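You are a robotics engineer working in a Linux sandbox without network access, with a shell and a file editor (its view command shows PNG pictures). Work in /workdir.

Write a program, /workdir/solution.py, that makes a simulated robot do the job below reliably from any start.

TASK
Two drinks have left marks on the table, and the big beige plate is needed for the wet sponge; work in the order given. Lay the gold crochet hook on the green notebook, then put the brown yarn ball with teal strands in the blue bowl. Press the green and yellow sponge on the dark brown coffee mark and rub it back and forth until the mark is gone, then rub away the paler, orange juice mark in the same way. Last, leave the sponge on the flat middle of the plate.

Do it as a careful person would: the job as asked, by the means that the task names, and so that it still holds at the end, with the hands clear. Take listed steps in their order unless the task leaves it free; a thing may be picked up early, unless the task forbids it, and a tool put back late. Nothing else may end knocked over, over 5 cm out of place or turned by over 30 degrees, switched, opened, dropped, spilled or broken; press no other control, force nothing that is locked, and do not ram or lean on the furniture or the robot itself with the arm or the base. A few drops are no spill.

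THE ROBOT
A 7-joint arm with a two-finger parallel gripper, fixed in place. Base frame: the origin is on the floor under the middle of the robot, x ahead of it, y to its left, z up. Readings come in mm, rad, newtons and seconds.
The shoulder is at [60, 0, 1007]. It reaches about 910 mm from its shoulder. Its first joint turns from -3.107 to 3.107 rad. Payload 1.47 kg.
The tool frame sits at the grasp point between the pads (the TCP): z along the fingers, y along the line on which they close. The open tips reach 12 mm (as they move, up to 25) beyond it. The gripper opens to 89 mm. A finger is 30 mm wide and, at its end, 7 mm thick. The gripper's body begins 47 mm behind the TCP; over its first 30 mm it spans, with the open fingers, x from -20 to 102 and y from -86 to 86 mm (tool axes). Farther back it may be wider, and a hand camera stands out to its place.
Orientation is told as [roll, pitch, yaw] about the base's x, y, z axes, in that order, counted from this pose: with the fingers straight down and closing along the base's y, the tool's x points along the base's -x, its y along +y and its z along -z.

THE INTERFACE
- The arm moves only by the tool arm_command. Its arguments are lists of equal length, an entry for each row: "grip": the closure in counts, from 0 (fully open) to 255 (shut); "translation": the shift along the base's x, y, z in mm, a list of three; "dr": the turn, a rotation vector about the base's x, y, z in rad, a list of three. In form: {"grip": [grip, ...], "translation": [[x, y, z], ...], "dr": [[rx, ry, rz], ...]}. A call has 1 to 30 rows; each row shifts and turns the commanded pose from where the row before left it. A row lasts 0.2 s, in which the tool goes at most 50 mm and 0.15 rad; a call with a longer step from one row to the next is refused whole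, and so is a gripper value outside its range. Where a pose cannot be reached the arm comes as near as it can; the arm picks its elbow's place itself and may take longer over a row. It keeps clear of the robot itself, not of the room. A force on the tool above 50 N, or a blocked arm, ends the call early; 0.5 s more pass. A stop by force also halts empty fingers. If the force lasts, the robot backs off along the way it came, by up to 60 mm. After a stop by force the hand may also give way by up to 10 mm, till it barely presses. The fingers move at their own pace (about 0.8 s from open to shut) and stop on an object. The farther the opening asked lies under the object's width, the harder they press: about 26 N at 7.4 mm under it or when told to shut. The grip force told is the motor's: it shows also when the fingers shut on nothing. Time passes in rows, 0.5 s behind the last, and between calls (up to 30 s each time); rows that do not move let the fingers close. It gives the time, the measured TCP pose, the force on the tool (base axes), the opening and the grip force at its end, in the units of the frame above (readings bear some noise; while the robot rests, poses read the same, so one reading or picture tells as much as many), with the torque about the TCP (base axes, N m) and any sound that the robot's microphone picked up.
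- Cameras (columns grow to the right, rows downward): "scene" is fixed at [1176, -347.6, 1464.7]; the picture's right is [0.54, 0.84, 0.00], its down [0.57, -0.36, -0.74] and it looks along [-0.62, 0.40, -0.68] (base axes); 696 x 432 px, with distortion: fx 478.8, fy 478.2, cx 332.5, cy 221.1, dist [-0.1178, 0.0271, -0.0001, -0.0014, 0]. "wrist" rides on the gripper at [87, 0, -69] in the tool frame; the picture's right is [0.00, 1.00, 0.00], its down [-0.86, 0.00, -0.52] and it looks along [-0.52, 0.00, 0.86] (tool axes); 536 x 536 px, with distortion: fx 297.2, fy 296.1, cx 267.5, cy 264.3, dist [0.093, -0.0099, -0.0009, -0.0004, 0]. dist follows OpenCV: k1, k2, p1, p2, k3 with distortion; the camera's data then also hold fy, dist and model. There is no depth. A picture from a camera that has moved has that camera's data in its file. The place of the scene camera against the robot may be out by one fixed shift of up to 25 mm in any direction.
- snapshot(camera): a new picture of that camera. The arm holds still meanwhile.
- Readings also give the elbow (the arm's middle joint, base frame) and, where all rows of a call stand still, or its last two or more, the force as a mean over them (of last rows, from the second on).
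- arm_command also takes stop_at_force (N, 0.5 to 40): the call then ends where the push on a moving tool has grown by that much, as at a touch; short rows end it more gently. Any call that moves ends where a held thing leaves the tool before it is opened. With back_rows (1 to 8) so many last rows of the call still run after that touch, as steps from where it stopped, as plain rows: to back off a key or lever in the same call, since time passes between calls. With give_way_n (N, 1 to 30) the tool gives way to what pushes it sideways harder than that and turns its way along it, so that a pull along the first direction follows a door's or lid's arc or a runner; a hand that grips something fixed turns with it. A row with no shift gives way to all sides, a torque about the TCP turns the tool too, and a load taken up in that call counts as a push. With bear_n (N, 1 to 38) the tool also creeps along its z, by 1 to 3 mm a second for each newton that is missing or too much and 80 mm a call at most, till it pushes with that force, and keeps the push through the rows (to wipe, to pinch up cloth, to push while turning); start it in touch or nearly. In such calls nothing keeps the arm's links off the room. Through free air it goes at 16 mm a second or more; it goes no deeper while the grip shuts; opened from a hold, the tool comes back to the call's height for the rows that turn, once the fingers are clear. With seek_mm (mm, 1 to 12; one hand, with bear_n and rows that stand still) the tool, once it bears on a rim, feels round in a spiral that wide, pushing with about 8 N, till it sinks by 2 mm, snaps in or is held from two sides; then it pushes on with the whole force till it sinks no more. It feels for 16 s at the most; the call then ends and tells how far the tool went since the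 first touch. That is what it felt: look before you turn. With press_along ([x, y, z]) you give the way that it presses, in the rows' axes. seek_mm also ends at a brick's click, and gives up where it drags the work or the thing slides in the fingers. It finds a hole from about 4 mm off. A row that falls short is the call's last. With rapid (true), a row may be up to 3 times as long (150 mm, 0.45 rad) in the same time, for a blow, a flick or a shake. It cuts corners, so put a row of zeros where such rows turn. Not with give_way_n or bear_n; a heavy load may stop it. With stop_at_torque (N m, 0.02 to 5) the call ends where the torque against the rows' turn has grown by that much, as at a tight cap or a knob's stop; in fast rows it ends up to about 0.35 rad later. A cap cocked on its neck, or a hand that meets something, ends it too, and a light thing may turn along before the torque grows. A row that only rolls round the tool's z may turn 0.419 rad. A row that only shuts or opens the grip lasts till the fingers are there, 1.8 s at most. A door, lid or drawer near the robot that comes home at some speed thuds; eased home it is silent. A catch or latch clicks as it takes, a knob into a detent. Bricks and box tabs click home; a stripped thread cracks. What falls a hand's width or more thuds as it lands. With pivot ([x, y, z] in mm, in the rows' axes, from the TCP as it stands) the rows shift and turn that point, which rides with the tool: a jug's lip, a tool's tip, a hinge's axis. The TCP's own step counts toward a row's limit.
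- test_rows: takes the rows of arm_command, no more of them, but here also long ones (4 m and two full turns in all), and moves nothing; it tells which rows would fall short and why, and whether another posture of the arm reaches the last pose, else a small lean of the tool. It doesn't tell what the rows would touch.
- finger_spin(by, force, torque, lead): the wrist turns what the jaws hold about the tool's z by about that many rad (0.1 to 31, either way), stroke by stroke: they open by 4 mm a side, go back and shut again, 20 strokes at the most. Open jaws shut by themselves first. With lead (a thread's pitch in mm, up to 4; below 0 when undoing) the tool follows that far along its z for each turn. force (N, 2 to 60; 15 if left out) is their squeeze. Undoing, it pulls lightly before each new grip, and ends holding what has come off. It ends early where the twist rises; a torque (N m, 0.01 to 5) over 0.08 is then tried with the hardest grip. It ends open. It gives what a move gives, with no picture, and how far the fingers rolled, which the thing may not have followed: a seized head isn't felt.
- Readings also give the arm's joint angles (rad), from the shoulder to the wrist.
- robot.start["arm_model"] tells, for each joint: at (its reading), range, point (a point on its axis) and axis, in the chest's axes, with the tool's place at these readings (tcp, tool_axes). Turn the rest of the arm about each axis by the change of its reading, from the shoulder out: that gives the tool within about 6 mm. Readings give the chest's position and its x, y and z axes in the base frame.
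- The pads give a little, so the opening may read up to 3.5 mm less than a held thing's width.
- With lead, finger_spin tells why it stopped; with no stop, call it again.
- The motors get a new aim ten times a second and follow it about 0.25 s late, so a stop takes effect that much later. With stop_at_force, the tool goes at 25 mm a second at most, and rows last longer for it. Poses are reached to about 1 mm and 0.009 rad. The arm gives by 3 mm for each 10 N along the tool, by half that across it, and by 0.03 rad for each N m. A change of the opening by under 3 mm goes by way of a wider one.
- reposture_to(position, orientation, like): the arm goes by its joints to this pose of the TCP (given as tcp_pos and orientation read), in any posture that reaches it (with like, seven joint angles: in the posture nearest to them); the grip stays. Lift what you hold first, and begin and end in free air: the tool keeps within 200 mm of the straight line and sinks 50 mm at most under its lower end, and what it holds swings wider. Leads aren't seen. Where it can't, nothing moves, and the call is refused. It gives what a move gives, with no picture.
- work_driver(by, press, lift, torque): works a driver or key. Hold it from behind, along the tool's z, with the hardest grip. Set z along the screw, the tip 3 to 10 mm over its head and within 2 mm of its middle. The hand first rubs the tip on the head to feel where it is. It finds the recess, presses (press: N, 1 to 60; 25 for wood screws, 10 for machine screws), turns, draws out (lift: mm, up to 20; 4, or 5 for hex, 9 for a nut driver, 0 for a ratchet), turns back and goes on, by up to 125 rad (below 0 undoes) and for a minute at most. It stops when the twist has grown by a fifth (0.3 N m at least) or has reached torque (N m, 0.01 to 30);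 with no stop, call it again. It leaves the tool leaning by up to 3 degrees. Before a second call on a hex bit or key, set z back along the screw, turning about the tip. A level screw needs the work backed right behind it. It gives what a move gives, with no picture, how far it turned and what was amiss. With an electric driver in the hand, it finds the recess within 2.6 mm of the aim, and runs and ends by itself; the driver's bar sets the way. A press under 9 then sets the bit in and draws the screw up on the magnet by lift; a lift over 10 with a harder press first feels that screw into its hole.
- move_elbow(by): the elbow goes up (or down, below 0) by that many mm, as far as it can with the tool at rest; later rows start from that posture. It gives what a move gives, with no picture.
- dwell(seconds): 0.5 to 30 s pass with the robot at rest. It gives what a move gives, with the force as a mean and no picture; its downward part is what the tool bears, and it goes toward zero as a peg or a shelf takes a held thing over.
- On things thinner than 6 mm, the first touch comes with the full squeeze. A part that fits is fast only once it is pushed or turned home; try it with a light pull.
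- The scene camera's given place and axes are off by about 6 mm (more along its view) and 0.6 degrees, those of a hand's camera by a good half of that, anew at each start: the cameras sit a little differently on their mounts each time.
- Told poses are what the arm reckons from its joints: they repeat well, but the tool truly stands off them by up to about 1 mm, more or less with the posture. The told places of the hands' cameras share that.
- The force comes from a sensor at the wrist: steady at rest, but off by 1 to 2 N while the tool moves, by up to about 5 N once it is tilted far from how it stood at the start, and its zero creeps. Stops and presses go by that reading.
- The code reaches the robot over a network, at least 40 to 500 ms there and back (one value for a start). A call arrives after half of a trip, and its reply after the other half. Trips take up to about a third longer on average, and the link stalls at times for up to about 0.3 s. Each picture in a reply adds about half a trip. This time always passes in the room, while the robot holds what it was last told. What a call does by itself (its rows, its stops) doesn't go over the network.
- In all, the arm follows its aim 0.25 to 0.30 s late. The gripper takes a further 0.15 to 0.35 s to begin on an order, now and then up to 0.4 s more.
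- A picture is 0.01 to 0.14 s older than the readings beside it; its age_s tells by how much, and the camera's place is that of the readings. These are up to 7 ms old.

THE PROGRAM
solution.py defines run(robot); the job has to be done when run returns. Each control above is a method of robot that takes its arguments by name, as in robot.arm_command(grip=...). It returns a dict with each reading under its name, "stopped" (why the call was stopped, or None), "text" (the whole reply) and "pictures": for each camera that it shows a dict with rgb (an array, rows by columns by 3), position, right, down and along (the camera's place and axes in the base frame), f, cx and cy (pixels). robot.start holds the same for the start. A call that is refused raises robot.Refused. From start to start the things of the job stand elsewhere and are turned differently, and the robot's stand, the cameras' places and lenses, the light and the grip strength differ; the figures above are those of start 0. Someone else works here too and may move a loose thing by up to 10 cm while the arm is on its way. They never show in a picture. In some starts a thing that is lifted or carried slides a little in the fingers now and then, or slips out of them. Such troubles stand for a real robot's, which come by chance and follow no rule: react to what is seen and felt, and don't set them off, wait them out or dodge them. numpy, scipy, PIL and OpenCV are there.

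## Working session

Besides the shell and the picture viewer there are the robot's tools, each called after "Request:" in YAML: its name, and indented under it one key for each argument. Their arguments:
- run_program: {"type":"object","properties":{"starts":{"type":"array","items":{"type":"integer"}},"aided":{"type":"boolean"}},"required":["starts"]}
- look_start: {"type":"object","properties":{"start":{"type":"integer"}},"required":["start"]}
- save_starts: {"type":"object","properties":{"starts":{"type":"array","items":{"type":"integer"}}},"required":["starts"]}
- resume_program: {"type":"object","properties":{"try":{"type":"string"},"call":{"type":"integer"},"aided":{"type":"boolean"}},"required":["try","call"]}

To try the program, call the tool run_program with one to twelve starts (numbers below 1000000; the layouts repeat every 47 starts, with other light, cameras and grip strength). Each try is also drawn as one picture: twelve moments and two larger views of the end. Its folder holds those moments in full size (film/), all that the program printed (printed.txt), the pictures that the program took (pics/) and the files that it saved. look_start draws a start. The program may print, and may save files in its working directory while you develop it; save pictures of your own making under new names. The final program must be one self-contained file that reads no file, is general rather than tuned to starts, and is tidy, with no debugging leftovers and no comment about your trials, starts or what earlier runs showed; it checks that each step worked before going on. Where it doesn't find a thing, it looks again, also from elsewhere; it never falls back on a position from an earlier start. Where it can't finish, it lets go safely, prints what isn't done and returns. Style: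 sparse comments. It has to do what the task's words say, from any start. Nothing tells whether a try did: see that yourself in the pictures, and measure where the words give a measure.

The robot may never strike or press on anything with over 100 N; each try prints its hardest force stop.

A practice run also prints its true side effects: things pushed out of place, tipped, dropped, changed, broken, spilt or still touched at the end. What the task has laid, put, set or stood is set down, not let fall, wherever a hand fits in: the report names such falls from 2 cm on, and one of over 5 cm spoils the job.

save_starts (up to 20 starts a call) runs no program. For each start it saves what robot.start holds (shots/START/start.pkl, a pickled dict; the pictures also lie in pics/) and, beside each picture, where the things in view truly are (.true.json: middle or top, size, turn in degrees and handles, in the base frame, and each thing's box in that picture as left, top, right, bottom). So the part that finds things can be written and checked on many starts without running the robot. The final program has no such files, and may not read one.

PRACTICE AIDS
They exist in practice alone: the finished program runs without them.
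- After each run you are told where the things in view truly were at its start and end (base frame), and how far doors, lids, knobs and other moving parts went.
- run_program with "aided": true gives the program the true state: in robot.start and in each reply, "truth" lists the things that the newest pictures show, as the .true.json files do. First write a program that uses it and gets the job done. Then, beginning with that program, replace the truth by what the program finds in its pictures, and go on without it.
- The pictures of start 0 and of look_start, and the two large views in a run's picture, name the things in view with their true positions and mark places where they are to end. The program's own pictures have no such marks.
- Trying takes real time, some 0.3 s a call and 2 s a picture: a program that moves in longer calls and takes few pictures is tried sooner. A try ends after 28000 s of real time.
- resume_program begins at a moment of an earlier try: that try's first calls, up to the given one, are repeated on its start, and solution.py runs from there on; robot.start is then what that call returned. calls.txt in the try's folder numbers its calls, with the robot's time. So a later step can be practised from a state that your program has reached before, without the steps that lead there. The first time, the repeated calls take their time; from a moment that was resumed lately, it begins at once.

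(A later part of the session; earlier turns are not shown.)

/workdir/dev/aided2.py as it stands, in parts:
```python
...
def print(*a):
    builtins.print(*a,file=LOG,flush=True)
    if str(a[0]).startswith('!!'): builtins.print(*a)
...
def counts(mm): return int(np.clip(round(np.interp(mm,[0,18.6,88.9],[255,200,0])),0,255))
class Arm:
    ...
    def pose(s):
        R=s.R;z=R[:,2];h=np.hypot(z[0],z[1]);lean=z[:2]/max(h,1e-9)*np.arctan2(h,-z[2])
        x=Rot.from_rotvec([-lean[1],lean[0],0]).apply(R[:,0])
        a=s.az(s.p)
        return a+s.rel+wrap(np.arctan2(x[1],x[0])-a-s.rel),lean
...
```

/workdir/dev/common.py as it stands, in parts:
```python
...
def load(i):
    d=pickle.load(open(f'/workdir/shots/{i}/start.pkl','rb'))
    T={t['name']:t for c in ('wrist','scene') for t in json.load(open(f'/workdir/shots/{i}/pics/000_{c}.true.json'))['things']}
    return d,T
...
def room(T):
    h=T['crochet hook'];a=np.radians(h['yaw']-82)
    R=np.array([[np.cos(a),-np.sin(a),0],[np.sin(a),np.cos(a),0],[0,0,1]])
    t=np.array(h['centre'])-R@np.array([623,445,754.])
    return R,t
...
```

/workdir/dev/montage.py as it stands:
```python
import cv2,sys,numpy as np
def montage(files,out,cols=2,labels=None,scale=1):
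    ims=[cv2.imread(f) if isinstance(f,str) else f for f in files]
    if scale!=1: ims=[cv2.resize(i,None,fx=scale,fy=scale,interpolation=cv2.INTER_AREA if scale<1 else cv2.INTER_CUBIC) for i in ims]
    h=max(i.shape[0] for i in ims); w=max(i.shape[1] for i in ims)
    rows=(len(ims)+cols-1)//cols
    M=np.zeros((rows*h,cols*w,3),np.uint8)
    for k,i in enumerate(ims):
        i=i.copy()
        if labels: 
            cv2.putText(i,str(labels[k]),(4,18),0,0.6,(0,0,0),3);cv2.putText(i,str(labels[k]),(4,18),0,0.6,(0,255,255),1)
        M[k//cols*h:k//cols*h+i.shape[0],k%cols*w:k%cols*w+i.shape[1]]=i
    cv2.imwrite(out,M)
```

Request:
run_program:
  starts: [8,12,14,16,19,21,22,23]
  aided: true

```text
start 8: the program ran to its end; ended at 224 s after 164 calls; force stops 0; side effects: none; picture: runs/008_start8/film.png
truly, at the start (base frame, mm): crochet hook middle [445.0, -623.0, 754.0], turned -8.0 degrees; pattern notebook middle [771.0, -400.0, 746.0], turned -113.0 degrees; yarn ball middle [445.0, -581.0, 788.0], turned -90.0 degrees; bead bowl top [585.0, -106.0, 747.0], turned 73.0 degrees; sponge middle [470.0, -270.0, 756.0]; stoneware plate top [447.0, -579.0, 749.0], turned -90.0 degrees; dial middle [370.0, -140.0, 788.0], turned to 0.0 degrees (shut 0.0, open 355.0); bead bowl middle [585.0, -106.0, 766.0], turned 73.0 degrees; kitchen timer middle [370.0, -140.0, 757.0], turned -90.0 degrees; box lid middle [375.0, 30.0, 837.0], turned -85.0 degrees; short crochet spiral middle [492.0, -390.0, 761.0], turned -90.0 degrees; gift box middle [375.0, 30.0, 788.0], turned -85.0 degrees; desk lamp middle [661.0, 70.0, 968.0], turned -90.0 degrees; desk lamp switch middle [733.0, 23.0, 762.0], slid to -0.0 (shut 0.0, open 2.0);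 desk lamp plug middle [847.0, -80.0, 810.0], turned -90.0 degrees
truly, at the end (base frame, mm): crochet hook middle [762.0, -393.0, 756.0], turned -29.0 degrees; pattern notebook middle [771.0, -400.0, 746.0], turned -113.0 degrees; yarn ball middle [590.0, -106.0, 786.0], turned -127.0 degrees; sponge middle [446.0, -577.0, 765.0]; stoneware plate top [447.0, -579.0, 749.0], turned -90.0 degrees; stoneware plate middle [447.0, -579.0, 753.0], turned -90.0 degrees; short crochet spiral middle [492.0, -390.0, 761.0], turned -90.0 degrees; stitch chart middle [434.0, -718.0, 740.0], its own corners [[355.0, -645.0, 740.0], [356.0, -791.0, 740.0], [514.0, -790.0, 740.0], [513.0, -644.0, 740.0]], 100% lying open; phone stand cradle middle [684.0, -585.0, 814.0], turned to 0.0 degrees (shut 0.0, open -50.0); phone stand arm middle [721.0, -586.0, 796.0], turned to 0.0 degrees (shut -35.0, open 15.0); phone stand swivel middle [703.0, -586.0, 749.0], turned to -0.0 degrees (shut -180.0, open 180.0); phone stand middle [703.0, -586.0, 742.0], turned -90.0 degrees; dial middle [370.0, -140.0, 788.0], turned to 0.0 degrees (shut 0.0, open 355.0); kitchen timer middle [370.0, -140.0, 757.0], turned -90.0 degrees; mottled yarn ball middle [663.0, -834.0, 783.0], turned -90.0 degrees
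truly, parts that move: dial turns from 0 (shut) to 355 (open) degrees: 0 at the start, 0 to 0 on the way, 0 at the end; desk lamp switch slides from 0 (shut) to 2 (open) mm: -0 at the start, -0 to -0 on the way, -0 at the end; phone stand cradle turns from 0 (shut) to -50 (open) degrees: 0 at the start, 0 to 0 on the way, 0 at the end; phone stand arm turns from -35 (shut) to 15 (open) degrees: 0 at the start, 0 to 0 on the way, 0 at the end; phone stand swivel turns from -180 (shut) to 180 (open) degrees: -0 at the start, -0 to -0 on the way, -0 at the end
!!STOP stopped in row 1: the held thing left the tool; the commanded pose is  [368.7, -613.2, 808.1] 24.2
!!MOVED yarn ball [37. 17.] tcp [599.6, -302.0, 805.8] 27.6
!!LOST hook [ 439. -621.  754.]

start 12: the program ran to its end; ended at 236 s after 141 calls; force stops 0; side effects: none; picture: runs/008_start12/film.png
truly, at the start (base frame, mm): crochet hook middle [755.0, -126.0, 754.0], turned 37.0 degrees; pattern notebook middle [847.0, 242.0, 746.0], turned -39.0 degrees; yarn ball middle [725.0, -95.0, 788.0], turned -45.0 degrees; bead bowl top [583.0, 327.0, 747.0], turned -126.0 degrees; sponge middle [501.0, 168.0, 756.0]; stoneware plate top [726.0, -93.0, 749.0], turned -45.0 degrees
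truly, at the end (base frame, mm): crochet hook middle [837.0, 239.0, 756.0], turned 17.0 degrees; pattern notebook middle [847.0, 242.0, 746.0], turned -39.0 degrees; yarn ball middle [586.0, 328.0, 786.0], turned -5.0 degrees; sponge middle [724.0, -93.0, 765.0]; stoneware plate top [726.0, -93.0, 749.0], turned -45.0 degrees; stoneware plate middle [726.0, -93.0, 753.0], turned -45.0 degrees; short crochet spiral middle [624.0, 73.0, 761.0], turned -45.0 degrees; stitch chart middle [815.0, -200.0, 740.0], its own corners [[707.0, -205.0, 740.0], [811.0, -307.0, 740.0], [922.0, -195.0, 740.0], [819.0, -93.0, 740.0]], 100% lying open; phone stand cradle middle [897.0, 70.0, 814.0], turned to 0.0 degrees (shut 0.0, open -50.0); phone stand arm middle [924.0, 96.0, 796.0], turned to 0.0 degrees (shut -35.0, open 15.0); phone stand swivel middle [912.0, 83.0, 749.0], turned to -0.0 degrees (shut -180.0, open 180.0); phone stand middle [912.0, 83.0, 742.0], turned -45.0 degrees; dial middle [361.0, 163.0, 788.0], turned to 0.0 degrees (shut 0.0, open 355.0); kitchen timer middle [361.0, 163.0, 757.0], turned -45.0 degrees; bead bowl middle [583.0, 327.0, 766.0], turned -126.0 degrees
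truly, parts that move: dial turns from 0 (shut) to 355 (open) degrees: 0 at the start, 0 to 0 on the way, 0 at the end; phone stand cradle turns from 0 (shut) to -50 (open) degrees: 0 at the start, 0 to 0 on the way, 0 at the end; phone stand arm turns from -35 (shut) to 15 (open) degrees: 0 at the start, 0 to 0 on the way, 0 at the end; phone stand swivel turns from -180 (shut) to 180 (open) degrees: -0 at the start, -0 to -0 on the way, -0 at the end; desk lamp switch slides from 0 (shut) to 2 (open) mm: -0 at the start, -0 to -0 on the way, -0 at the end

start 14: the program ran to its end; ended at 227 s after 141 calls; force stops 0; side effects: none; picture: runs/008_start14/film.png
truly, at the start (base frame, mm): crochet hook middle [623.0, 445.0, 754.0], turned 82.0 degrees; pattern notebook middle [355.0, 733.0, 746.0], turned -84.0 degrees; yarn ball middle [580.0, 445.0, 788.0], turned 0.0 degrees; bead bowl top [145.0, 581.0, 747.0], turned -177.0 degrees; sponge middle [270.0, 470.0, 756.0]; stoneware plate top [579.0, 447.0, 749.0], turned 0.0 degrees; box lid middle [-30.0, 375.0, 837.0], turned 5.0 degrees; gift box middle [-30.0, 375.0, 788.0], turned 5.0 degrees; dial middle [140.0, 370.0, 788.0], turned to 0.0 degrees (shut 0.0, open 355.0); kitchen timer middle [140.0, 370.0, 757.0], turned 0.0 degrees; desk lamp middle [-70.0, 661.0, 968.0], turned 0.0 degrees; bead bowl middle [145.0, 581.0, 766.0], turned -177.0 degrees; desk lamp switch middle [-23.0, 733.0, 762.0], slid to -0.0 (shut 0.0, open 2.0)
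truly, at the end (base frame, mm): crochet hook middle [352.0, 721.0, 756.0], turned 68.0 degrees; pattern notebook middle [355.0, 733.0, 746.0], turned -84.0 degrees; yarn ball middle [145.0, 586.0, 786.0], turned 41.0 degrees; sponge middle [576.0, 445.0, 765.0]; stoneware plate top [579.0, 447.0, 749.0], turned 0.0 degrees; stoneware plate middle [579.0, 447.0, 753.0], turned 0.0 degrees; short crochet spiral middle [390.0, 492.0, 761.0], turned 0.0 degrees; stitch chart middle [718.0, 434.0, 740.0], its own corners [[645.0, 355.0, 740.0], [791.0, 356.0, 740.0], [790.0, 514.0, 740.0], [644.0, 513.0, 740.0]], 100% lying open; phone stand cradle middle [585.0, 684.0, 814.0], turned to 0.0 degrees (shut 0.0, open -50.0); phone stand arm middle [586.0, 721.0, 796.0], turned to 0.0 degrees (shut -35.0, open 15.0); phone stand swivel middle [586.0, 703.0, 749.0], turned to -0.0 degrees (shut -180.0, open 180.0); phone stand middle [586.0, 703.0, 742.0], turned 0.0 degrees; mottled yarn ball middle [834.0, 663.0, 783.0], turned 0.0 degrees
truly, parts that move: dial turns from 0 (shut) to 355 (open) degrees: 0 at the start, 0 to 0 on the way, 0 at the end; desk lamp switch slides from 0 (shut) to 2 (open) mm: -0 at the start, -0 to -0 on the way, -0 at the end; phone stand cradle turns from 0 (shut) to -50 (open) degrees: 0 at the start, 0 to 0 on the way, 0 at the end; phone stand arm turns from -35 (shut) to 15 (open) degrees: 0 at the start, 0 to 0 on the way, 0 at the end; phone stand swivel turns from -180 (shut) to 180 (open) degrees: -0 at the start, -0 to -0 on the way, -0 at the end

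start 16: the program ran to its end; ended at 209 s after 141 calls; force stops 0; side effects: none; picture: runs/008_start16/film.png
truly, at the start (base frame, mm): crochet hook middle [445.0, -623.0, 754.0], turned -8.0 degrees; pattern notebook middle [752.0, -430.0, 746.0], turned -82.0 degrees; yarn ball middle [445.0, -581.0, 788.0], turned -90.0 degrees; bead bowl top [702.0, -133.0, 747.0], turned 62.0 degrees; sponge middle [462.0, -205.0, 756.0]; box lid middle [375.0, 30.0, 837.0], turned -85.0 degrees; gift box middle [375.0, 30.0, 788.0], turned -85.0 degrees; dial middle [370.0, -140.0, 788.0], turned to 0.0 degrees (shut 0.0, open 355.0); kitchen timer middle [370.0, -140.0, 757.0], turned -90.0 degrees; desk lamp middle [661.0, 70.0, 968.0], turned -90.0 degrees
truly, at the end (base frame, mm): crochet hook middle [743.0, -424.0, 756.0], turned -32.0 degrees; pattern notebook middle [752.0, -430.0, 746.0], turned -82.0 degrees; yarn ball middle [706.0, -133.0, 786.0], turned -46.0 degrees; sponge middle [446.0, -577.0, 765.0]; stoneware plate top [447.0, -579.0, 749.0], turned -90.0 degrees; stoneware plate middle [447.0, -579.0, 753.0], turned -90.0 degrees; short crochet spiral middle [492.0, -390.0, 761.0], turned -90.0 degrees; stitch chart middle [434.0, -718.0, 740.0], its own corners [[355.0, -645.0, 740.0], [356.0, -791.0, 740.0], [514.0, -790.0, 740.0], [513.0, -644.0, 740.0]], 100% lying open; phone stand cradle middle [684.0, -585.0, 814.0], turned to 0.0 degrees (shut 0.0, open -50.0); phone stand arm middle [721.0, -586.0, 796.0], turned to 0.0 degrees (shut -35.0, open 15.0); phone stand swivel middle [703.0, -586.0, 749.0], turned to -0.0 degrees (shut -180.0, open 180.0); phone stand middle [703.0, -586.0, 742.0], turned -90.0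 degrees; dial middle [370.0, -140.0, 788.0], turned to 0.0 degrees (shut 0.0, open 355.0); kitchen timer middle [370.0, -140.0, 757.0], turned -90.0 degrees; mottled yarn ball middle [663.0, -834.0, 783.0], turned -90.0 degrees
truly, parts that move: dial turns from 0 (shut) to 355 (open) degrees: 0 at the start, 0 to 0 on the way, 0 at the end; phone stand cradle turns from 0 (shut) to -50 (open) degrees: 0 at the start, 0 to 0 on the way, 0 at the end; phone stand arm turns from -35 (shut) to 15 (open) degrees: 0 at the start, 0 to 0 on the way, 0 at the end; phone stand swivel turns from -180 (shut) to 180 (open) degrees: -0 at the start, -0 to -0 on the way, -0 at the end; desk lamp switch slides from 0 (shut) to 2 (open) mm: -0 at the start, -0 to -0 on the way, -0 at the end

start 19: the program ran to its end; ended at 195 s after 141 calls; force stops 0; side effects: none; picture: runs/008_start19/film.png
truly, at the start (base frame, mm): crochet hook middle [623.0, 445.0, 754.0], turned 82.0 degrees; pattern notebook middle [415.0, 733.0, 746.0], turned 174.0 degrees; yarn ball middle [580.0, 445.0, 788.0], turned 0.0 degrees; bead bowl top [155.0, 648.0, 747.0], turned -109.0 degrees; sponge middle [206.0, 483.0, 756.0]; stoneware plate top [579.0, 447.0, 749.0], turned 0.0 degrees; box lid middle [-30.0, 375.0, 837.0], turned 5.0 degrees; dial middle [140.0, 370.0, 788.0], turned to 0.0 degrees (shut 0.0, open 355.0); gift box middle [-30.0, 375.0, 788.0], turned 5.0 degrees; kitchen timer middle [140.0, 370.0, 757.0], turned 0.0 degrees; bead bowl middle [155.0, 648.0, 766.0], turned -109.0 degrees; desk lamp middle [-70.0, 661.0, 968.0], turned 0.0 degrees
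truly, at the end (base frame, mm): crochet hook middle [412.0, 723.0, 756.0], turned 64.0 degrees; pattern notebook middle [415.0, 733.0, 746.0], turned 174.0 degrees; yarn ball middle [156.0, 651.0, 786.0], turned 40.0 degrees; sponge middle [575.0, 443.0, 765.0]; stoneware plate top [579.0, 447.0, 749.0], turned 0.0 degrees; stoneware plate middle [579.0, 447.0, 753.0], turned 0.0 degrees; short crochet spiral middle [390.0, 492.0, 761.0], turned 0.0 degrees; stitch chart middle [718.0, 434.0, 740.0], its own corners [[645.0, 355.0, 740.0], [791.0, 356.0, 740.0], [790.0, 514.0, 740.0], [644.0, 513.0, 740.0]], 100% lying open; phone stand cradle middle [585.0, 684.0, 814.0], turned to 0.0 degrees (shut 0.0, open -50.0); phone stand arm middle [586.0, 721.0, 796.0], turned to 0.0 degrees (shut -35.0, open 15.0); phone stand swivel middle [586.0, 703.0, 749.0], turned to -0.0 degrees (shut -180.0, open 180.0); phone stand middle [586.0, 703.0, 742.0], turned 0.0 degrees; mottled yarn ball middle [834.0, 663.0, 783.0], turned 0.0 degrees
truly, parts that move: dial turns from 0 (shut) to 355 (open) degrees: 0 at the start, 0 to 0 on the way, 0 at the end; phone stand cradle turns from 0 (shut) to -50 (open) degrees: 0 at the start, 0 to 0 on the way, 0 at the end; phone stand arm turns from -35 (shut) to 15 (open) degrees: 0 at the start, 0 to 0 on the way, 0 at the end; phone stand swivel turns from -180 (shut) to 180 (open) degrees: -0 at the start, -0 to -0 on the way, -0 at the end; desk lamp switch slides from 0 (shut) to 2 (open) mm: -0 at the start, -0 to -0 on the way, -0 at the end

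start 21: the program ran to its end; ended at 209 s after 141 calls; force stops 0; side effects: none; picture: runs/008_start21/film.png
truly, at the start (base frame, mm): crochet hook middle [673.0, 445.0, 754.0], turned 82.0 degrees; pattern notebook middle [412.0, 713.0, 746.0], turned -163.0 degrees; yarn ball middle [630.0, 445.0, 788.0], turned 0.0 degrees; bead bowl top [214.0, 660.0, 747.0], turned 45.0 degrees; sponge middle [243.0, 512.0, 756.0]; stoneware plate top [629.0, 447.0, 749.0], turned 0.0 degrees; box lid middle [20.0, 375.0, 837.0], turned 5.0 degrees; dial middle [190.0, 370.0, 788.0], turned to 0.0 degrees (shut 0.0, open 355.0); kitchen timer middle [190.0, 370.0, 757.0], turned 0.0 degrees; gift box middle [20.0, 375.0, 788.0], turned 5.0 degrees
truly, at the end (base frame, mm): crochet hook middle [407.0, 703.0, 756.0], turned 64.0 degrees; pattern notebook middle [412.0, 713.0, 746.0], turned -163.0 degrees; yarn ball middle [214.0, 665.0, 786.0], turned 38.0 degrees; sponge middle [627.0, 445.0, 765.0]; stoneware plate top [629.0, 447.0, 749.0], turned 0.0 degrees; stoneware plate middle [629.0, 447.0, 753.0], turned 0.0 degrees; short crochet spiral middle [440.0, 492.0, 761.0], turned 0.0 degrees; stitch chart middle [768.0, 434.0, 740.0], its own corners [[695.0, 355.0, 740.0], [841.0, 356.0, 740.0], [840.0, 514.0, 740.0], [694.0, 513.0, 740.0]], 100% lying open; phone stand cradle middle [635.0, 684.0, 814.0], turned to 0.0 degrees (shut 0.0, open -50.0); phone stand arm middle [636.0, 721.0, 796.0], turned to 0.0 degrees (shut -35.0, open 15.0); phone stand swivel middle [636.0, 703.0, 749.0], turned to -0.0 degrees (shut -180.0, open 180.0); phone stand middle [636.0, 703.0, 742.0], turned 0.0 degrees; dial middle [190.0, 370.0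, 788.0], turned to 0.0 degrees (shut 0.0, open 355.0); kitchen timer middle [190.0, 370.0, 757.0], turned 0.0 degrees; mottled yarn ball middle [884.0, 663.0, 783.0], turned 0.0 degrees
truly, parts that move: dial turns from 0 (shut) to 355 (open) degrees: 0 at the start, 0 to 0 on the way, 0 at the end; phone stand cradle turns from 0 (shut) to -50 (open) degrees: 0 at the start, 0 to 0 on the way, 0 at the end; phone stand arm turns from -35 (shut) to 15 (open) degrees: 0 at the start, 0 to 0 on the way, 0 at the end; phone stand swivel turns from -180 (shut) to 180 (open) degrees: -0 at the start, -0 to -0 on the way, -0 at the end; desk lamp switch slides from 0 (shut) to 2 (open) mm: -0 at the start, -0 to -0 on the way, -0 at the end

start 22: the program ran to its end; ended at 232 s after 163 calls; force stops 0; side effects: none; picture: runs/008_start22/film.png
truly, at the start (base frame, mm): crochet hook middle [445.0, -623.0, 754.0], turned -8.0 degrees; pattern notebook middle [774.0, -386.0, 746.0], turned 84.0 degrees; yarn ball middle [445.0, -581.0, 788.0], turned -90.0 degrees; bead bowl top [540.0, -97.0, 747.0], turned -77.0 degrees; sponge middle [467.0, -282.0, 756.0]; stoneware plate top [447.0, -579.0, 749.0], turned -90.0 degrees; short crochet spiral middle [492.0, -390.0, 761.0], turned -90.0 degrees; dial middle [370.0, -140.0, 788.0], turned to 0.0 degrees (shut 0.0, open 355.0); kitchen timer middle [370.0, -140.0, 757.0], turned -90.0 degrees; stoneware plate middle [447.0, -579.0, 753.0], turned -90.0 degrees; bead bowl middle [540.0, -97.0, 766.0], turned -77.0 degrees; phone stand cradle middle [684.0, -585.0, 814.0], turned to 0.0 degrees (shut 0.0, open -50.0); box lid middle [375.0, 30.0, 837.0], turned -85.0 degrees
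truly, at the end (base frame, mm): crochet hook middle [764.0, -381.0, 756.0], turned -28.0 degrees; pattern notebook middle [774.0, -386.0, 746.0], turned 84.0 degrees; yarn ball middle [539.0, -95.0, 785.0], turned -33.0 degrees; sponge middle [446.0, -576.0, 765.0]; stoneware plate top [447.0, -579.0, 749.0], turned -90.0 degrees; stoneware plate middle [447.0, -579.0, 753.0], turned -90.0 degrees; short crochet spiral middle [492.0, -390.0, 761.0], turned -90.0 degrees; stitch chart middle [434.0, -718.0, 740.0], its own corners [[355.0, -645.0, 740.0], [356.0, -791.0, 740.0], [514.0, -790.0, 740.0], [513.0, -644.0, 740.0]], 100% lying open; phone stand cradle middle [684.0, -585.0, 814.0], turned to 0.0 degrees (shut 0.0, open -50.0); phone stand arm middle [721.0, -586.0, 796.0], turned to 0.0 degrees (shut -35.0, open 15.0); phone stand swivel middle [703.0, -586.0, 749.0], turned to -0.0 degrees (shut -180.0, open 180.0); phone stand middle [703.0, -586.0, 742.0], turned -90.0 degrees; dial middle [370.0, -140.0, 788.0], turned to 0.0 degrees (shut 0.0, open 355.0); kitchen timer middle [370.0, -140.0, 757.0], turned -90.0 degrees; mottled yarn ball middle [663.0, -834.0, 783.0], turned -90.0 degrees
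truly, parts that move: dial turns from 0 (shut) to 355 (open) degrees: 0 at the start, 0 to 0 on the way, 0 at the end; phone stand cradle turns from 0 (shut) to -50 (open) degrees: 0 at the start, 0 to 0 on the way, 0 at the end; phone stand arm turns from -35 (shut) to 15 (open) degrees: 0 at the start, 0 to 0 on the way, 0 at the end; phone stand swivel turns from -180 (shut) to 180 (open) degrees: -0 at the start, -0 to -0 on the way, -0 at the end; desk lamp switch slides from 0 (shut) to 2 (open) mm: -0 at the start, -0 to -0 on the way, -0 at the end
!!STOP stopped in row 1: the held thing left the tool; the commanded pose is  [366.3, -613.3, 905.8] 26.2
!!LOST hook [ 433. -603.  753.]
!!MOVED yarn ball [18. 40.] tcp [359.0, -577.5, 805.4] 49.6

start 23: the program ran to its end; ended at 242 s after 163 calls; force stops 0; side effects: table spiral was pushed out of place; picture: runs/008_start23/film.png
truly, at the start (base frame, mm): crochet hook middle [623.0, 495.0, 754.0], turned 82.0 degrees; pattern notebook middle [410.0, 745.0, 746.0], turned 101.0 degrees; yarn ball middle [580.0, 495.0, 788.0], turned 0.0 degrees; bead bowl top [188.0, 702.0, 747.0], turned 168.0 degrees; sponge middle [237.0, 518.0, 756.0]; stoneware plate top [579.0, 497.0, 749.0], turned 0.0 degrees; box lid middle [-30.0, 425.0, 837.0], turned 5.0 degrees; gift box middle [-30.0, 425.0, 788.0], turned 5.0 degrees; dial middle [140.0, 420.0, 788.0], turned to 0.0 degrees (shut 0.0, open 355.0); kitchen timer middle [140.0, 420.0, 757.0], turned 0.0 degrees; desk lamp middle [-70.0, 711.0, 968.0], turned 0.0 degrees; bead bowl middle [188.0, 702.0, 766.0], turned 168.0 degrees; desk lamp switch middle [-23.0, 783.0, 762.0], slid to -0.0 (shut 0.0, open 2.0)
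truly, at the end (base frame, mm): crochet hook middle [405.0, 736.0, 756.0], turned 65.0 degrees; pattern notebook middle [410.0, 745.0, 746.0], turned 101.0 degrees; yarn ball middle [189.0, 706.0, 786.0], turned -17.0 degrees; sponge middle [577.0, 495.0, 765.0]; stoneware plate top [579.0, 497.0, 749.0], turned 0.0 degrees; stoneware plate middle [579.0, 497.0, 753.0], turned 0.0 degrees; short crochet spiral middle [335.0, 564.0, 761.0], turned -1.0 degrees; stitch chart middle [718.0, 484.0, 740.0], its own corners [[645.0, 405.0, 740.0], [791.0, 406.0, 740.0], [790.0, 564.0, 740.0], [644.0, 563.0, 740.0]], 100% lying open; phone stand cradle middle [585.0, 734.0, 814.0], turned to 0.0 degrees (shut 0.0, open -50.0); phone stand arm middle [586.0, 771.0, 796.0], turned to 0.0 degrees (shut -35.0, open 15.0); phone stand swivel middle [586.0, 753.0, 749.0], turned to -0.0 degrees (shut -180.0, open 180.0); phone stand middle [586.0, 753.0, 742.0], turned 0.0 degrees; dial middle [140.0, 420.0, 788.0], turned to 0.0 degrees (shut 0.0, open 355.0); kitchen timer middle [140.0, 420.0, 757.0], turned 0.0 degrees; mottled yarn ball middle [834.0, 713.0, 783.0], turned 0.0 degrees
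truly, parts that move: dial turns from 0 (shut) to 355 (open) degrees: 0 at the start, 0 to 0 on the way, 0 at the end; desk lamp switch slides from 0 (shut) to 2 (open) mm: -0 at the start, -0 to -0 on the way, -0 at the end; phone stand cradle turns from 0 (shut) to -50 (open) degrees: 0 at the start, 0 to 0 on the way, 0 at the end; phone stand arm turns from -35 (shut) to 15 (open) degrees: 0 at the start, 0 to 0 on the way, 0 at the end; phone stand swivel turns from -180 (shut) to 180 (open) degrees: -0 at the start, -0 to -0 on the way, -0 at the end
!!STOP stopped in row 1: the held thing left the tool; the commanded pose is  [612.9, 419.2, 808.3] 23.9
!!MOVED yarn ball [-9. 14.] tcp [325.4, 559.7, 806.0] 27.7
!!MOVED short crochet spiral [-55.  22.] tcp [325.4, 559.7, 806.0] 27.7
!!LOST hook [621. 489. 754.]
```

```bash
cd /workdir; for s in 8 12 14 16 19 21 22 23; do echo == $s; grep -A5 -m1 '^hook2' runs/008_start$s/trace.txt | tail -n +3 | cut -c1-95 | sed -n '1p;3p'; grep -B3 -m1 '^hooklift' runs/008_start$s/trace.txt | cut -c1-95 | grep -v STOP; done;  python3 - <<'E'
import sys,glob; sys.path.insert(0,'/workdir/dev')
from common import *
W=[];N=[]
for f in sorted(glob.glob('runs/00[78]*/log.pkl')):
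    L=pickle.load(open(f,'rb'))
    o=[]
    for e in L:
        if e[0] in('hooklift','nb0','nb','nb2') and 'wrist' in e[1]['pictures']:
            h=[t for t in e[1]['truth'] if t['name']=='crochet hook']
            if h: o.append((e[0],round(h[0]['centre'][2]-e[2]['tcp_pos'][2],1),h[0]['foot_top_z'][1]-h[0]['foot_top_z'][0],h[0]['tilt'],e[2]['opening']))
    print(f[5:17],o[:8:3] if len(o)>4 else o[::3])
    m=[e for e in L if e[0]=='hooklift'][0]
    W.append(m[1]['pictures']['wrist']['rgb'][:420,200:336,::-1]);N.append(f[14:16])
montage(W,'viz/a.png',12,N)
E
```

```text
== 8
  t 19.6 [382.6, -614.0, 779.3] [0.0, 0.504, 2.997] F [0.0, 0.2, 0.4] o 22.5 0.1 stopped in row
  t 21.9 [381.9, -613.9, 780.4] [-0.002, 0.504, 2.997] F [0.0, -0.1, -0.2] o 5.5 26.7  ['mean f
  t 23.4 [367.4, -612.2, 806.0] [0.0, 0.504, 2.995] F [-0.2, -0.1, -0.4] o 0.0 20.2  []
  t 24.2 [368.7, -613.2, 808.1] [0.004, 0.508, 2.998] F [0.4, -0.4, 1.1] o 0.0 20.3 stopped in 
hooklift [439.0, -621.0, 754.0]
== 12
  t 25.4 [705.1, -164.1, 779.7] [-0.004, 0.504, -2.503] F [0.0, -0.1, 0.5] o 22.3 0.1 stopped i
  t 27.9 [705.3, -164.3, 780.7] [-0.004, 0.504, -2.503] F [0.1, -0.4, 0.2] o 5.5 24.1  ['mean f
  t 27.9 [705.3, -164.3, 780.7] [-0.004, 0.504, -2.503] F [0.1, -0.4, 0.2] o 5.5 24.1  ['mean f
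  t 29.5 [693.7, -173.0, 806.5] [-0.004, 0.504, -2.505] F [0.2, -0.5, -0.1] o 5.5 23.4  []
  t 31.1 [693.5, -172.4, 906.6] [-0.004, 0.502, -2.503] F [0.2, 0.0, 0.2] o 5.5 23.9  []
hooklift [744.0, -134.0, 880.0]
== 14
  t 21.0 [613.9, 383.0, 779.4] [0.002, 0.504, -1.703] F [-0.4, -0.6, -0.5] o 22.8 0.0 stopped i
  t 23.8 [614.0, 383.0, 779.4] [0.002, 0.504, -1.703] F [0.0, -0.5, -1.1] o 5.6 26.2  ['mean fo
  t 23.8 [614.0, 383.0, 779.4] [0.002, 0.504, -1.703] F [0.0, -0.5, -1.1] o 5.6 26.2  ['mean fo
  t 25.5 [612.2, 368.0, 806.4] [0.002, 0.504, -1.703] F [0.0, -0.3, -1.1] o 5.6 25.9  []
  t 27.1 [611.7, 368.4, 906.2] [0.002, 0.504, -1.703] F [0.2, -0.3, -1.2] o 5.6 26.3  []
hooklift [621.0, 431.0, 881.0]
== 16
  t 22.4 [382.1, -614.7, 779.1] [0.002, 0.505, 3.005] F [-0.9, -0.4, 0.4] o 22.8 0.0 stopped in
  t 24.9 [382.0, -615.0, 780.1] [0.002, 0.506, 3.005] F [-0.7, -0.3, -0.1] o 5.5 27.2  ['mean f
  t 24.9 [382.0, -615.0, 780.1] [0.002, 0.506, 3.005] F [-0.7, -0.3, -0.1] o 5.5 27.2  ['mean f
  t 26.4 [368.1, -612.7, 806.8] [0.004, 0.506, 3.005] F [-0.6, -0.6, -0.4] o 5.5 26.7  []
  t 27.9 [368.5, -612.4, 906.2] [0.002, 0.504, 3.006] F [-0.4, -0.3, -0.1] o 5.5 26.9  []
hooklift [431.0, -622.0, 880.0]
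== 19
  t 17.9 [614.9, 382.2, 779.7] [0.007, 0.501, -1.705] F [-0.3, 0.2, 0.6] o 22.4 0.2 stopped in 
  t 20.3 [614.9, 382.3, 780.6] [0.007, 0.501, -1.705] F [0.0, 0.1, -0.2] o 5.8 23.4  ['mean for
  t 20.3 [614.9, 382.3, 780.6] [0.007, 0.501, -1.705] F [0.0, 0.1, -0.2] o 5.8 23.4  ['mean for
  t 22.0 [612.5, 367.9, 806.5] [0.007, 0.499, -1.705] F [-0.1, -0.1, -0.2] o 5.8 23.8  []
  t 23.3 [613.0, 367.3, 906.4] [0.007, 0.499, -1.705] F [0.2, 0.7, -0.5] o 5.8 23.8  []
hooklift [622.0, 430.0, 880.0]
== 21
  t 18.3 [664.5, 382.7, 779.4] [-0.002, 0.496, -1.714] F [0.3, -0.4, 0.3] o 22.0 0.1 stopped in
  t 20.8 [664.7, 382.7, 780.4] [-0.002, 0.498, -1.714] F [0.8, -0.7, -0.2] o 5.6 26.0  ['mean f
  t 20.8 [664.7, 382.7, 780.4] [-0.002, 0.498, -1.714] F [0.8, -0.7, -0.2] o 5.6 26.0  ['mean f
  t 22.3 [662.0, 368.8, 806.0] [-0.002, 0.495, -1.714] F [0.7, -0.3, -0.4] o 5.6 25.5  []
  t 23.6 [662.6, 368.6, 905.5] [-0.003, 0.494, -1.716] F [0.6, -0.5, -0.6] o 5.6 26.1  []
hooklift [672.0, 431.0, 880.0]
== 22
  t 20.1 [382.7, -615.3, 779.3] [0.0, 0.496, 3.0] F [-0.3, -0.1, 0.4] o 22.0 0.0 stopped in row
  t 22.3 [382.4, -615.4, 780.6] [0.0, 0.497, 3.0] F [-0.4, 0.0, -0.3] o 5.5 27.3  ['mean force'
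  t 22.3 [382.4, -615.4, 780.6] [0.0, 0.497, 3.0] F [-0.4, 0.0, -0.3] o 5.5 27.3  ['mean force'
  t 23.9 [368.0, -613.0, 806.2] [0.0, 0.497, 3.0] F [0.0, -0.1, -0.7] o 5.5 27.2  []
  t 25.2 [367.6, -612.4, 905.1] [0.0, 0.494, 3.0] F [0.0, -0.3, -1.0] o 0.0 20.9  []
hooklift [433.0, -603.0, 753.0]
== 23
  t 19.2 [614.2, 432.8, 778.7] [0.0, 0.508, -1.716] F [-0.2, -0.2, 0.5] o 22.4 0.1 stopped in r
  t 21.6 [614.3, 433.0, 779.8] [0.0, 0.508, -1.716] F [0.1, -0.5, 0.1] o 5.6 26.6  ['mean force
  t 23.1 [612.1, 418.1, 806.0] [0.0, 0.508, -1.716] F [-0.1, -0.3, -0.5] o 0.0 20.9  []
  t 23.9 [612.9, 419.2, 808.3] [0.005, 0.511, -1.714] F [0.1, -0.4, 1.2] o 0.0 21.0 stopped in 
hooklift [622.0, 489.0, 754.0]
007_start2/l [('hooklift', -27.2, 7.0, 7, 5.6), ('nb2', -148.3, 6.0, 0, 0.0), ('nb', -26.6, 6.0, 0, 5.6)]
007_start3/l [('hooklift', -27.3, 8.0, 7, 5.6), ('nb2', -28.0, 7.0, 7, 5.6)]
007_start5/l [('hooklift', -26.6, 8.0, 7, 5.6), ('nb2', -27.5, 7.0, 5, 5.6)]
007_start6/l [('hooklift', -25.3, 7.0, 6, 5.6), ('nb2', -26.0, 8.0, 6, 5.6)]
008_start12/ [('hooklift', -26.6, 8.0, 7, 5.5), ('nb2', -28.0, 7.0, 6, 5.5)]
008_start14/ [('hooklift', -25.2, 7.0, 1, 5.6), ('nb2', -26.6, 6.0, 1, 5.6)]
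008_start16/ [('hooklift', -26.2, 7.0, 7, 5.5), ('nb2', -27.3, 6.0, 6, 5.5)]
008_start19/ [('hooklift', -26.4, 7.0, 6, 5.8), ('nb2', -27.7, 6.0, 5, 5.8)]
008_start21/ [('hooklift', -25.5, 7.0, 7, 5.6), ('nb2', -26.8, 8.0, 6, 5.6)]
008_start22/ [('hooklift', -152.1, 7.0, 179, 0.0), ('nb2', -78.8, 7.0, 179, 0.0), ('nb', -31.9, 18.0, 175, 5.5)]
008_start23/ [('hooklift', -54.3, 7.0, 6, 0.0), ('nb2', -77.8, 7.0, 6, 0.0), ('nb', -26.1, 7.0, 7, 5.6)]
008_start8/l [('hooklift', -54.1, 7.0, 6, 0.0), ('nb2', -79.5, 7.0, 6, 0.0), ('nb', -27.9, 8.0, 5, 5.5)]
```

View /workdir/viz/a.png

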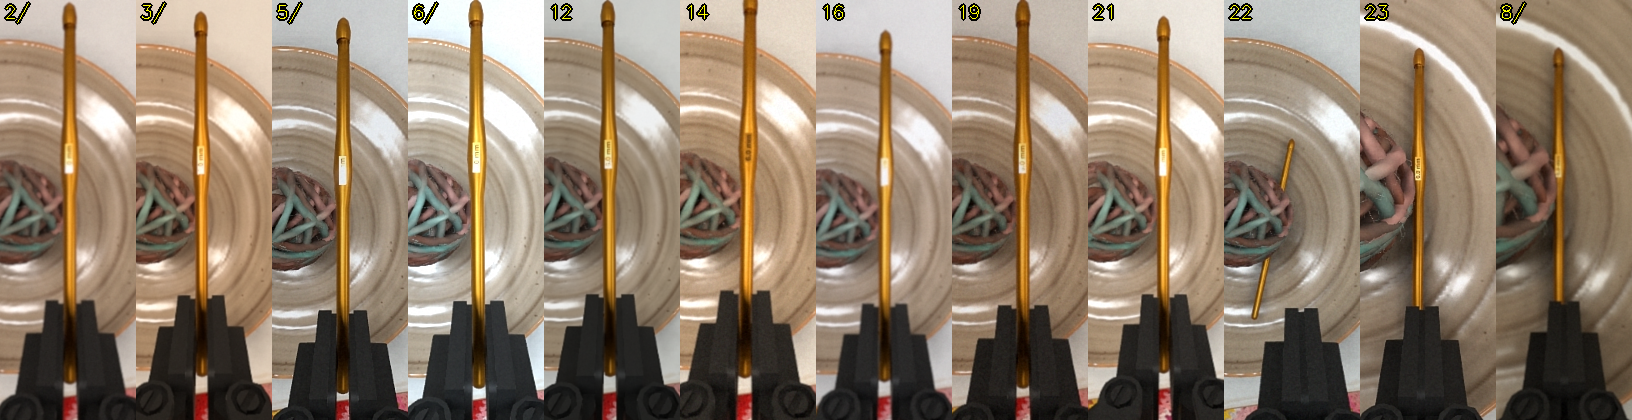

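```bash
cd /workdir
python3 - <<'E'
import sys; sys.path.insert(0,'/workdir/dev')
from common import *
W=[];N=[]
for s in (12,16,21):
    L=pickle.load(open(f'runs/008_start{s}/log.pkl','rb'))
    m=[e for e in L if e[0]=='mark']
    for k in range(10):
        im=m[k][1]['pictures']['wrist']['rgb'][70:210,190:370,::-1].astype(float)
        w=np.median(im.reshape(-1,3),0)
        W.append(np.clip(160+600*(cv2.GaussianBlur(im,(0,0),1)/w-1),0,255).astype(np.uint8));N.append(f'{s}.{k}')
montage(W,'viz/a.png',5,N)
E
grep -B4 -m2 '^mark ' runs/008_start12/trace.txt | cut -c1-100 | tail -6
```

```text
--
  t 123.4 [496.1, -32.6, 784.6] [-0.002, 0.251, -2.351] F [0.2, 0.2, 1.2] o 29.2 12.8 stopped in row
  t 128.8 [502.5, -29.5, 775.4] [0.007, 0.258, -2.346] F [3.8, 0.0, 6.3] o 30.0 14.0  []
  t 129.9 [497.6, -29.5, 800.5] [-0.002, 0.253, -2.349] F [0.3, 0.4, -0.4] o 29.2 12.1  []
  t 131.5 [448.1, -80.4, 873.3] [-0.002, 0.248, -2.351] F [0.5, 0.2, -0.4] o 29.2 11.7  []
mark [452.0, -77.0, 847.0]
```

View /workdir/viz/a.png

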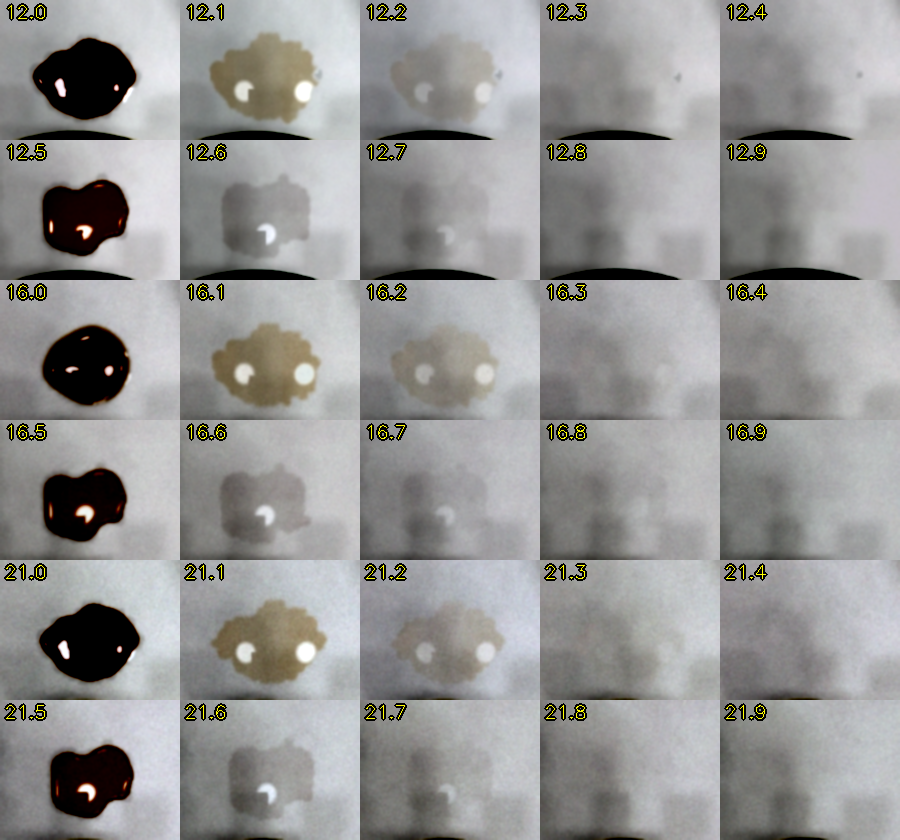

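```bash
cd /workdir
cat >> dev/common.py <<'E'
from scipy.spatial.transform import Rotation as Rot
import glob
def toolR(r): return Rot.from_euler('xyz',r['orientation']).as_matrix()@np.diag([-1.,1,-1])
def truth(e): return {t['name']:t for t in e[1].get('truth',[])}
E
python3 - <<'E'
import sys; sys.path.insert(0,'/workdir/dev')
from common import *
for f in sorted(glob.glob('runs/00[78]*/log.pkl')):
    L=pickle.load(open(f,'rb'))
    R,t=room(truth(L[0]))
    def rel(n,names):
        o=[toolR(e[2]).T@(np.array(truth(e)[n]['centre'])-e[2]['tcp_pos']) for e in L if e[0] in names and n in truth(e)]
        return np.round(o[0]).astype(int).tolist(),np.round(np.ptp(o,axis=0)).astype(int).tolist()
    cols=[]
    for e in L:
        if e[0] in('over','plate','nb0','ball0','bowl','marks','sponge0','end') and 'wrist' in e[1]['pictures']:
            p=e[1]['pictures']['wrist'];im=p['rgb'][:300].reshape(-1,3).astype(float)
            m=im.min(1);s=im[(m>np.percentile(m,80))&(m<np.percentile(m,95))];w=np.median(s,0);cols.append([w[0]/w[1],w[2]/w[1],w[1]])
    cols=np.array(cols)
    print(f[9:17],'ball',rel('yarn ball',('balllift','bowl','bowl2')),'sp',rel('sponge',('splift','mark','plate2','plate3')),'R/G %.2f-%.2f B/G %.2f-%.2f G %d-%d'%(cols[:,0].min(),cols[:,0].max(),cols[:,1].min(),cols[:,1].max(),cols[:,2].min(),cols[:,2].max()))
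E
```

```text
start2/l ball ([0, 0, 15], [1, 1, 5]) sp ([-2, 0, 26], [1, 1, 1]) R/G 1.04-1.06 B/G 0.96-0.97 G 195-237
start3/l ball ([0, 1, 15], [0, 1, 0]) sp ([-2, 0, 25], [2, 1, 1]) R/G 1.08-1.09 B/G 0.90-0.92 G 196-228
start5/l ball ([0, 0, 16], [0, 0, 1]) sp ([-2, -1, 26], [1, 1, 1]) R/G 0.99-0.99 B/G 0.99-1.01 G 206-233
start6/l ball ([1, -1, 13], [0, 1, 1]) sp ([-1, 0, 25], [2, 1, 3]) R/G 0.94-0.98 B/G 1.00-1.04 G 222-255
start12/ ball ([0, 0, 15], [0, 1, 1]) sp ([-1, 1, 27], [1, 2, 1]) R/G 0.99-1.00 B/G 0.98-0.98 G 200-244
start14/ ball ([2, 0, 12], [1, 1, 0]) sp ([-3, 0, 27], [1, 1, 2]) R/G 1.05-1.07 B/G 0.92-0.94 G 199-238
numpy/_core/fromnumeric.py:3860: RuntimeWarning: Mean of empty slice.
  return _methods._mean(a, axis=axis, dtype=dtype,
numpy/_core/_methods.py:136: RuntimeWarning: invalid value encountered in divide
  ret = um.true_divide(
Traceback (most recent call last):
  File "<stdin>", line 15, in <module>
ValueError: cannot convert float NaN to integer
```

```bash
cd /workdir; python3 - <<'E' 2>/dev/null
import sys; sys.path.insert(0,'/workdir/dev')
from common import *
for f in sorted(glob.glob('runs/008*/log.pkl'))[2:]:
    L=pickle.load(open(f,'rb'))
    def rel(n,names):
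        o=[toolR(e[2]).T@(np.array(truth(e)[n]['centre'])-e[2]['tcp_pos']) for e in L if e[0] in names and n in truth(e)]
        return np.round(o[0]).astype(int).tolist(),np.round(np.ptp(o,axis=0)).astype(int).tolist(),int(round(o[-1][2]))
    print(f[9:17],'ball',rel('yarn ball',('ballgrip','balllift','bowl','bowl2')),'sp',rel('sponge',('spgrip','splift','mark','plate2','plate3')))
E
python3 - <<'E'
import sys; sys.path.insert(0,'/workdir/dev')
from common import *
W=[];N=[]
for s,r in ((3,7),(6,7),(19,8)):
    L=pickle.load(open(f'runs/00{r}_start{s}/log.pkl','rb'))
    for n in ('over','plate','ball','bowl','balldone','plate2'):
        e=[e for e in L if e[0]==n and 'wrist' in e[1]['pictures']][0]
        W.append(e[1]['pictures']['wrist']['rgb'][...,::-1]);N.append(f'{s} {n}')
montage(W,'viz/a.png',6,N,0.48)
E
```

```text
start16/ ball ([0, 0, 16], [2, 2, 1], 16) sp ([0, 0, 21], [2, 2, 7], 28)
start19/ ball ([-1, 1, 13], [2, 0, 2], 15) sp ([-3, 1, 21], [2, 1, 6], 27)
start21/ ball ([0, 0, 15], [1, 0, 6], 9) sp ([-2, 0, 21], [2, 1, 5], 26)
start22/ ball ([2, 0, 12], [1, 1, 1], 12) sp ([-2, 0, 21], [1, 1, 6], 27)
start23/ ball ([1, 0, 15], [1, 0, 0], 15) sp ([-1, 0, 20], [2, 1, 6], 25)
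start8/l ball ([1, 0, 12], [0, 0, 1], 13) sp ([-1, -1, 20], [1, 2, 7], 26)
```

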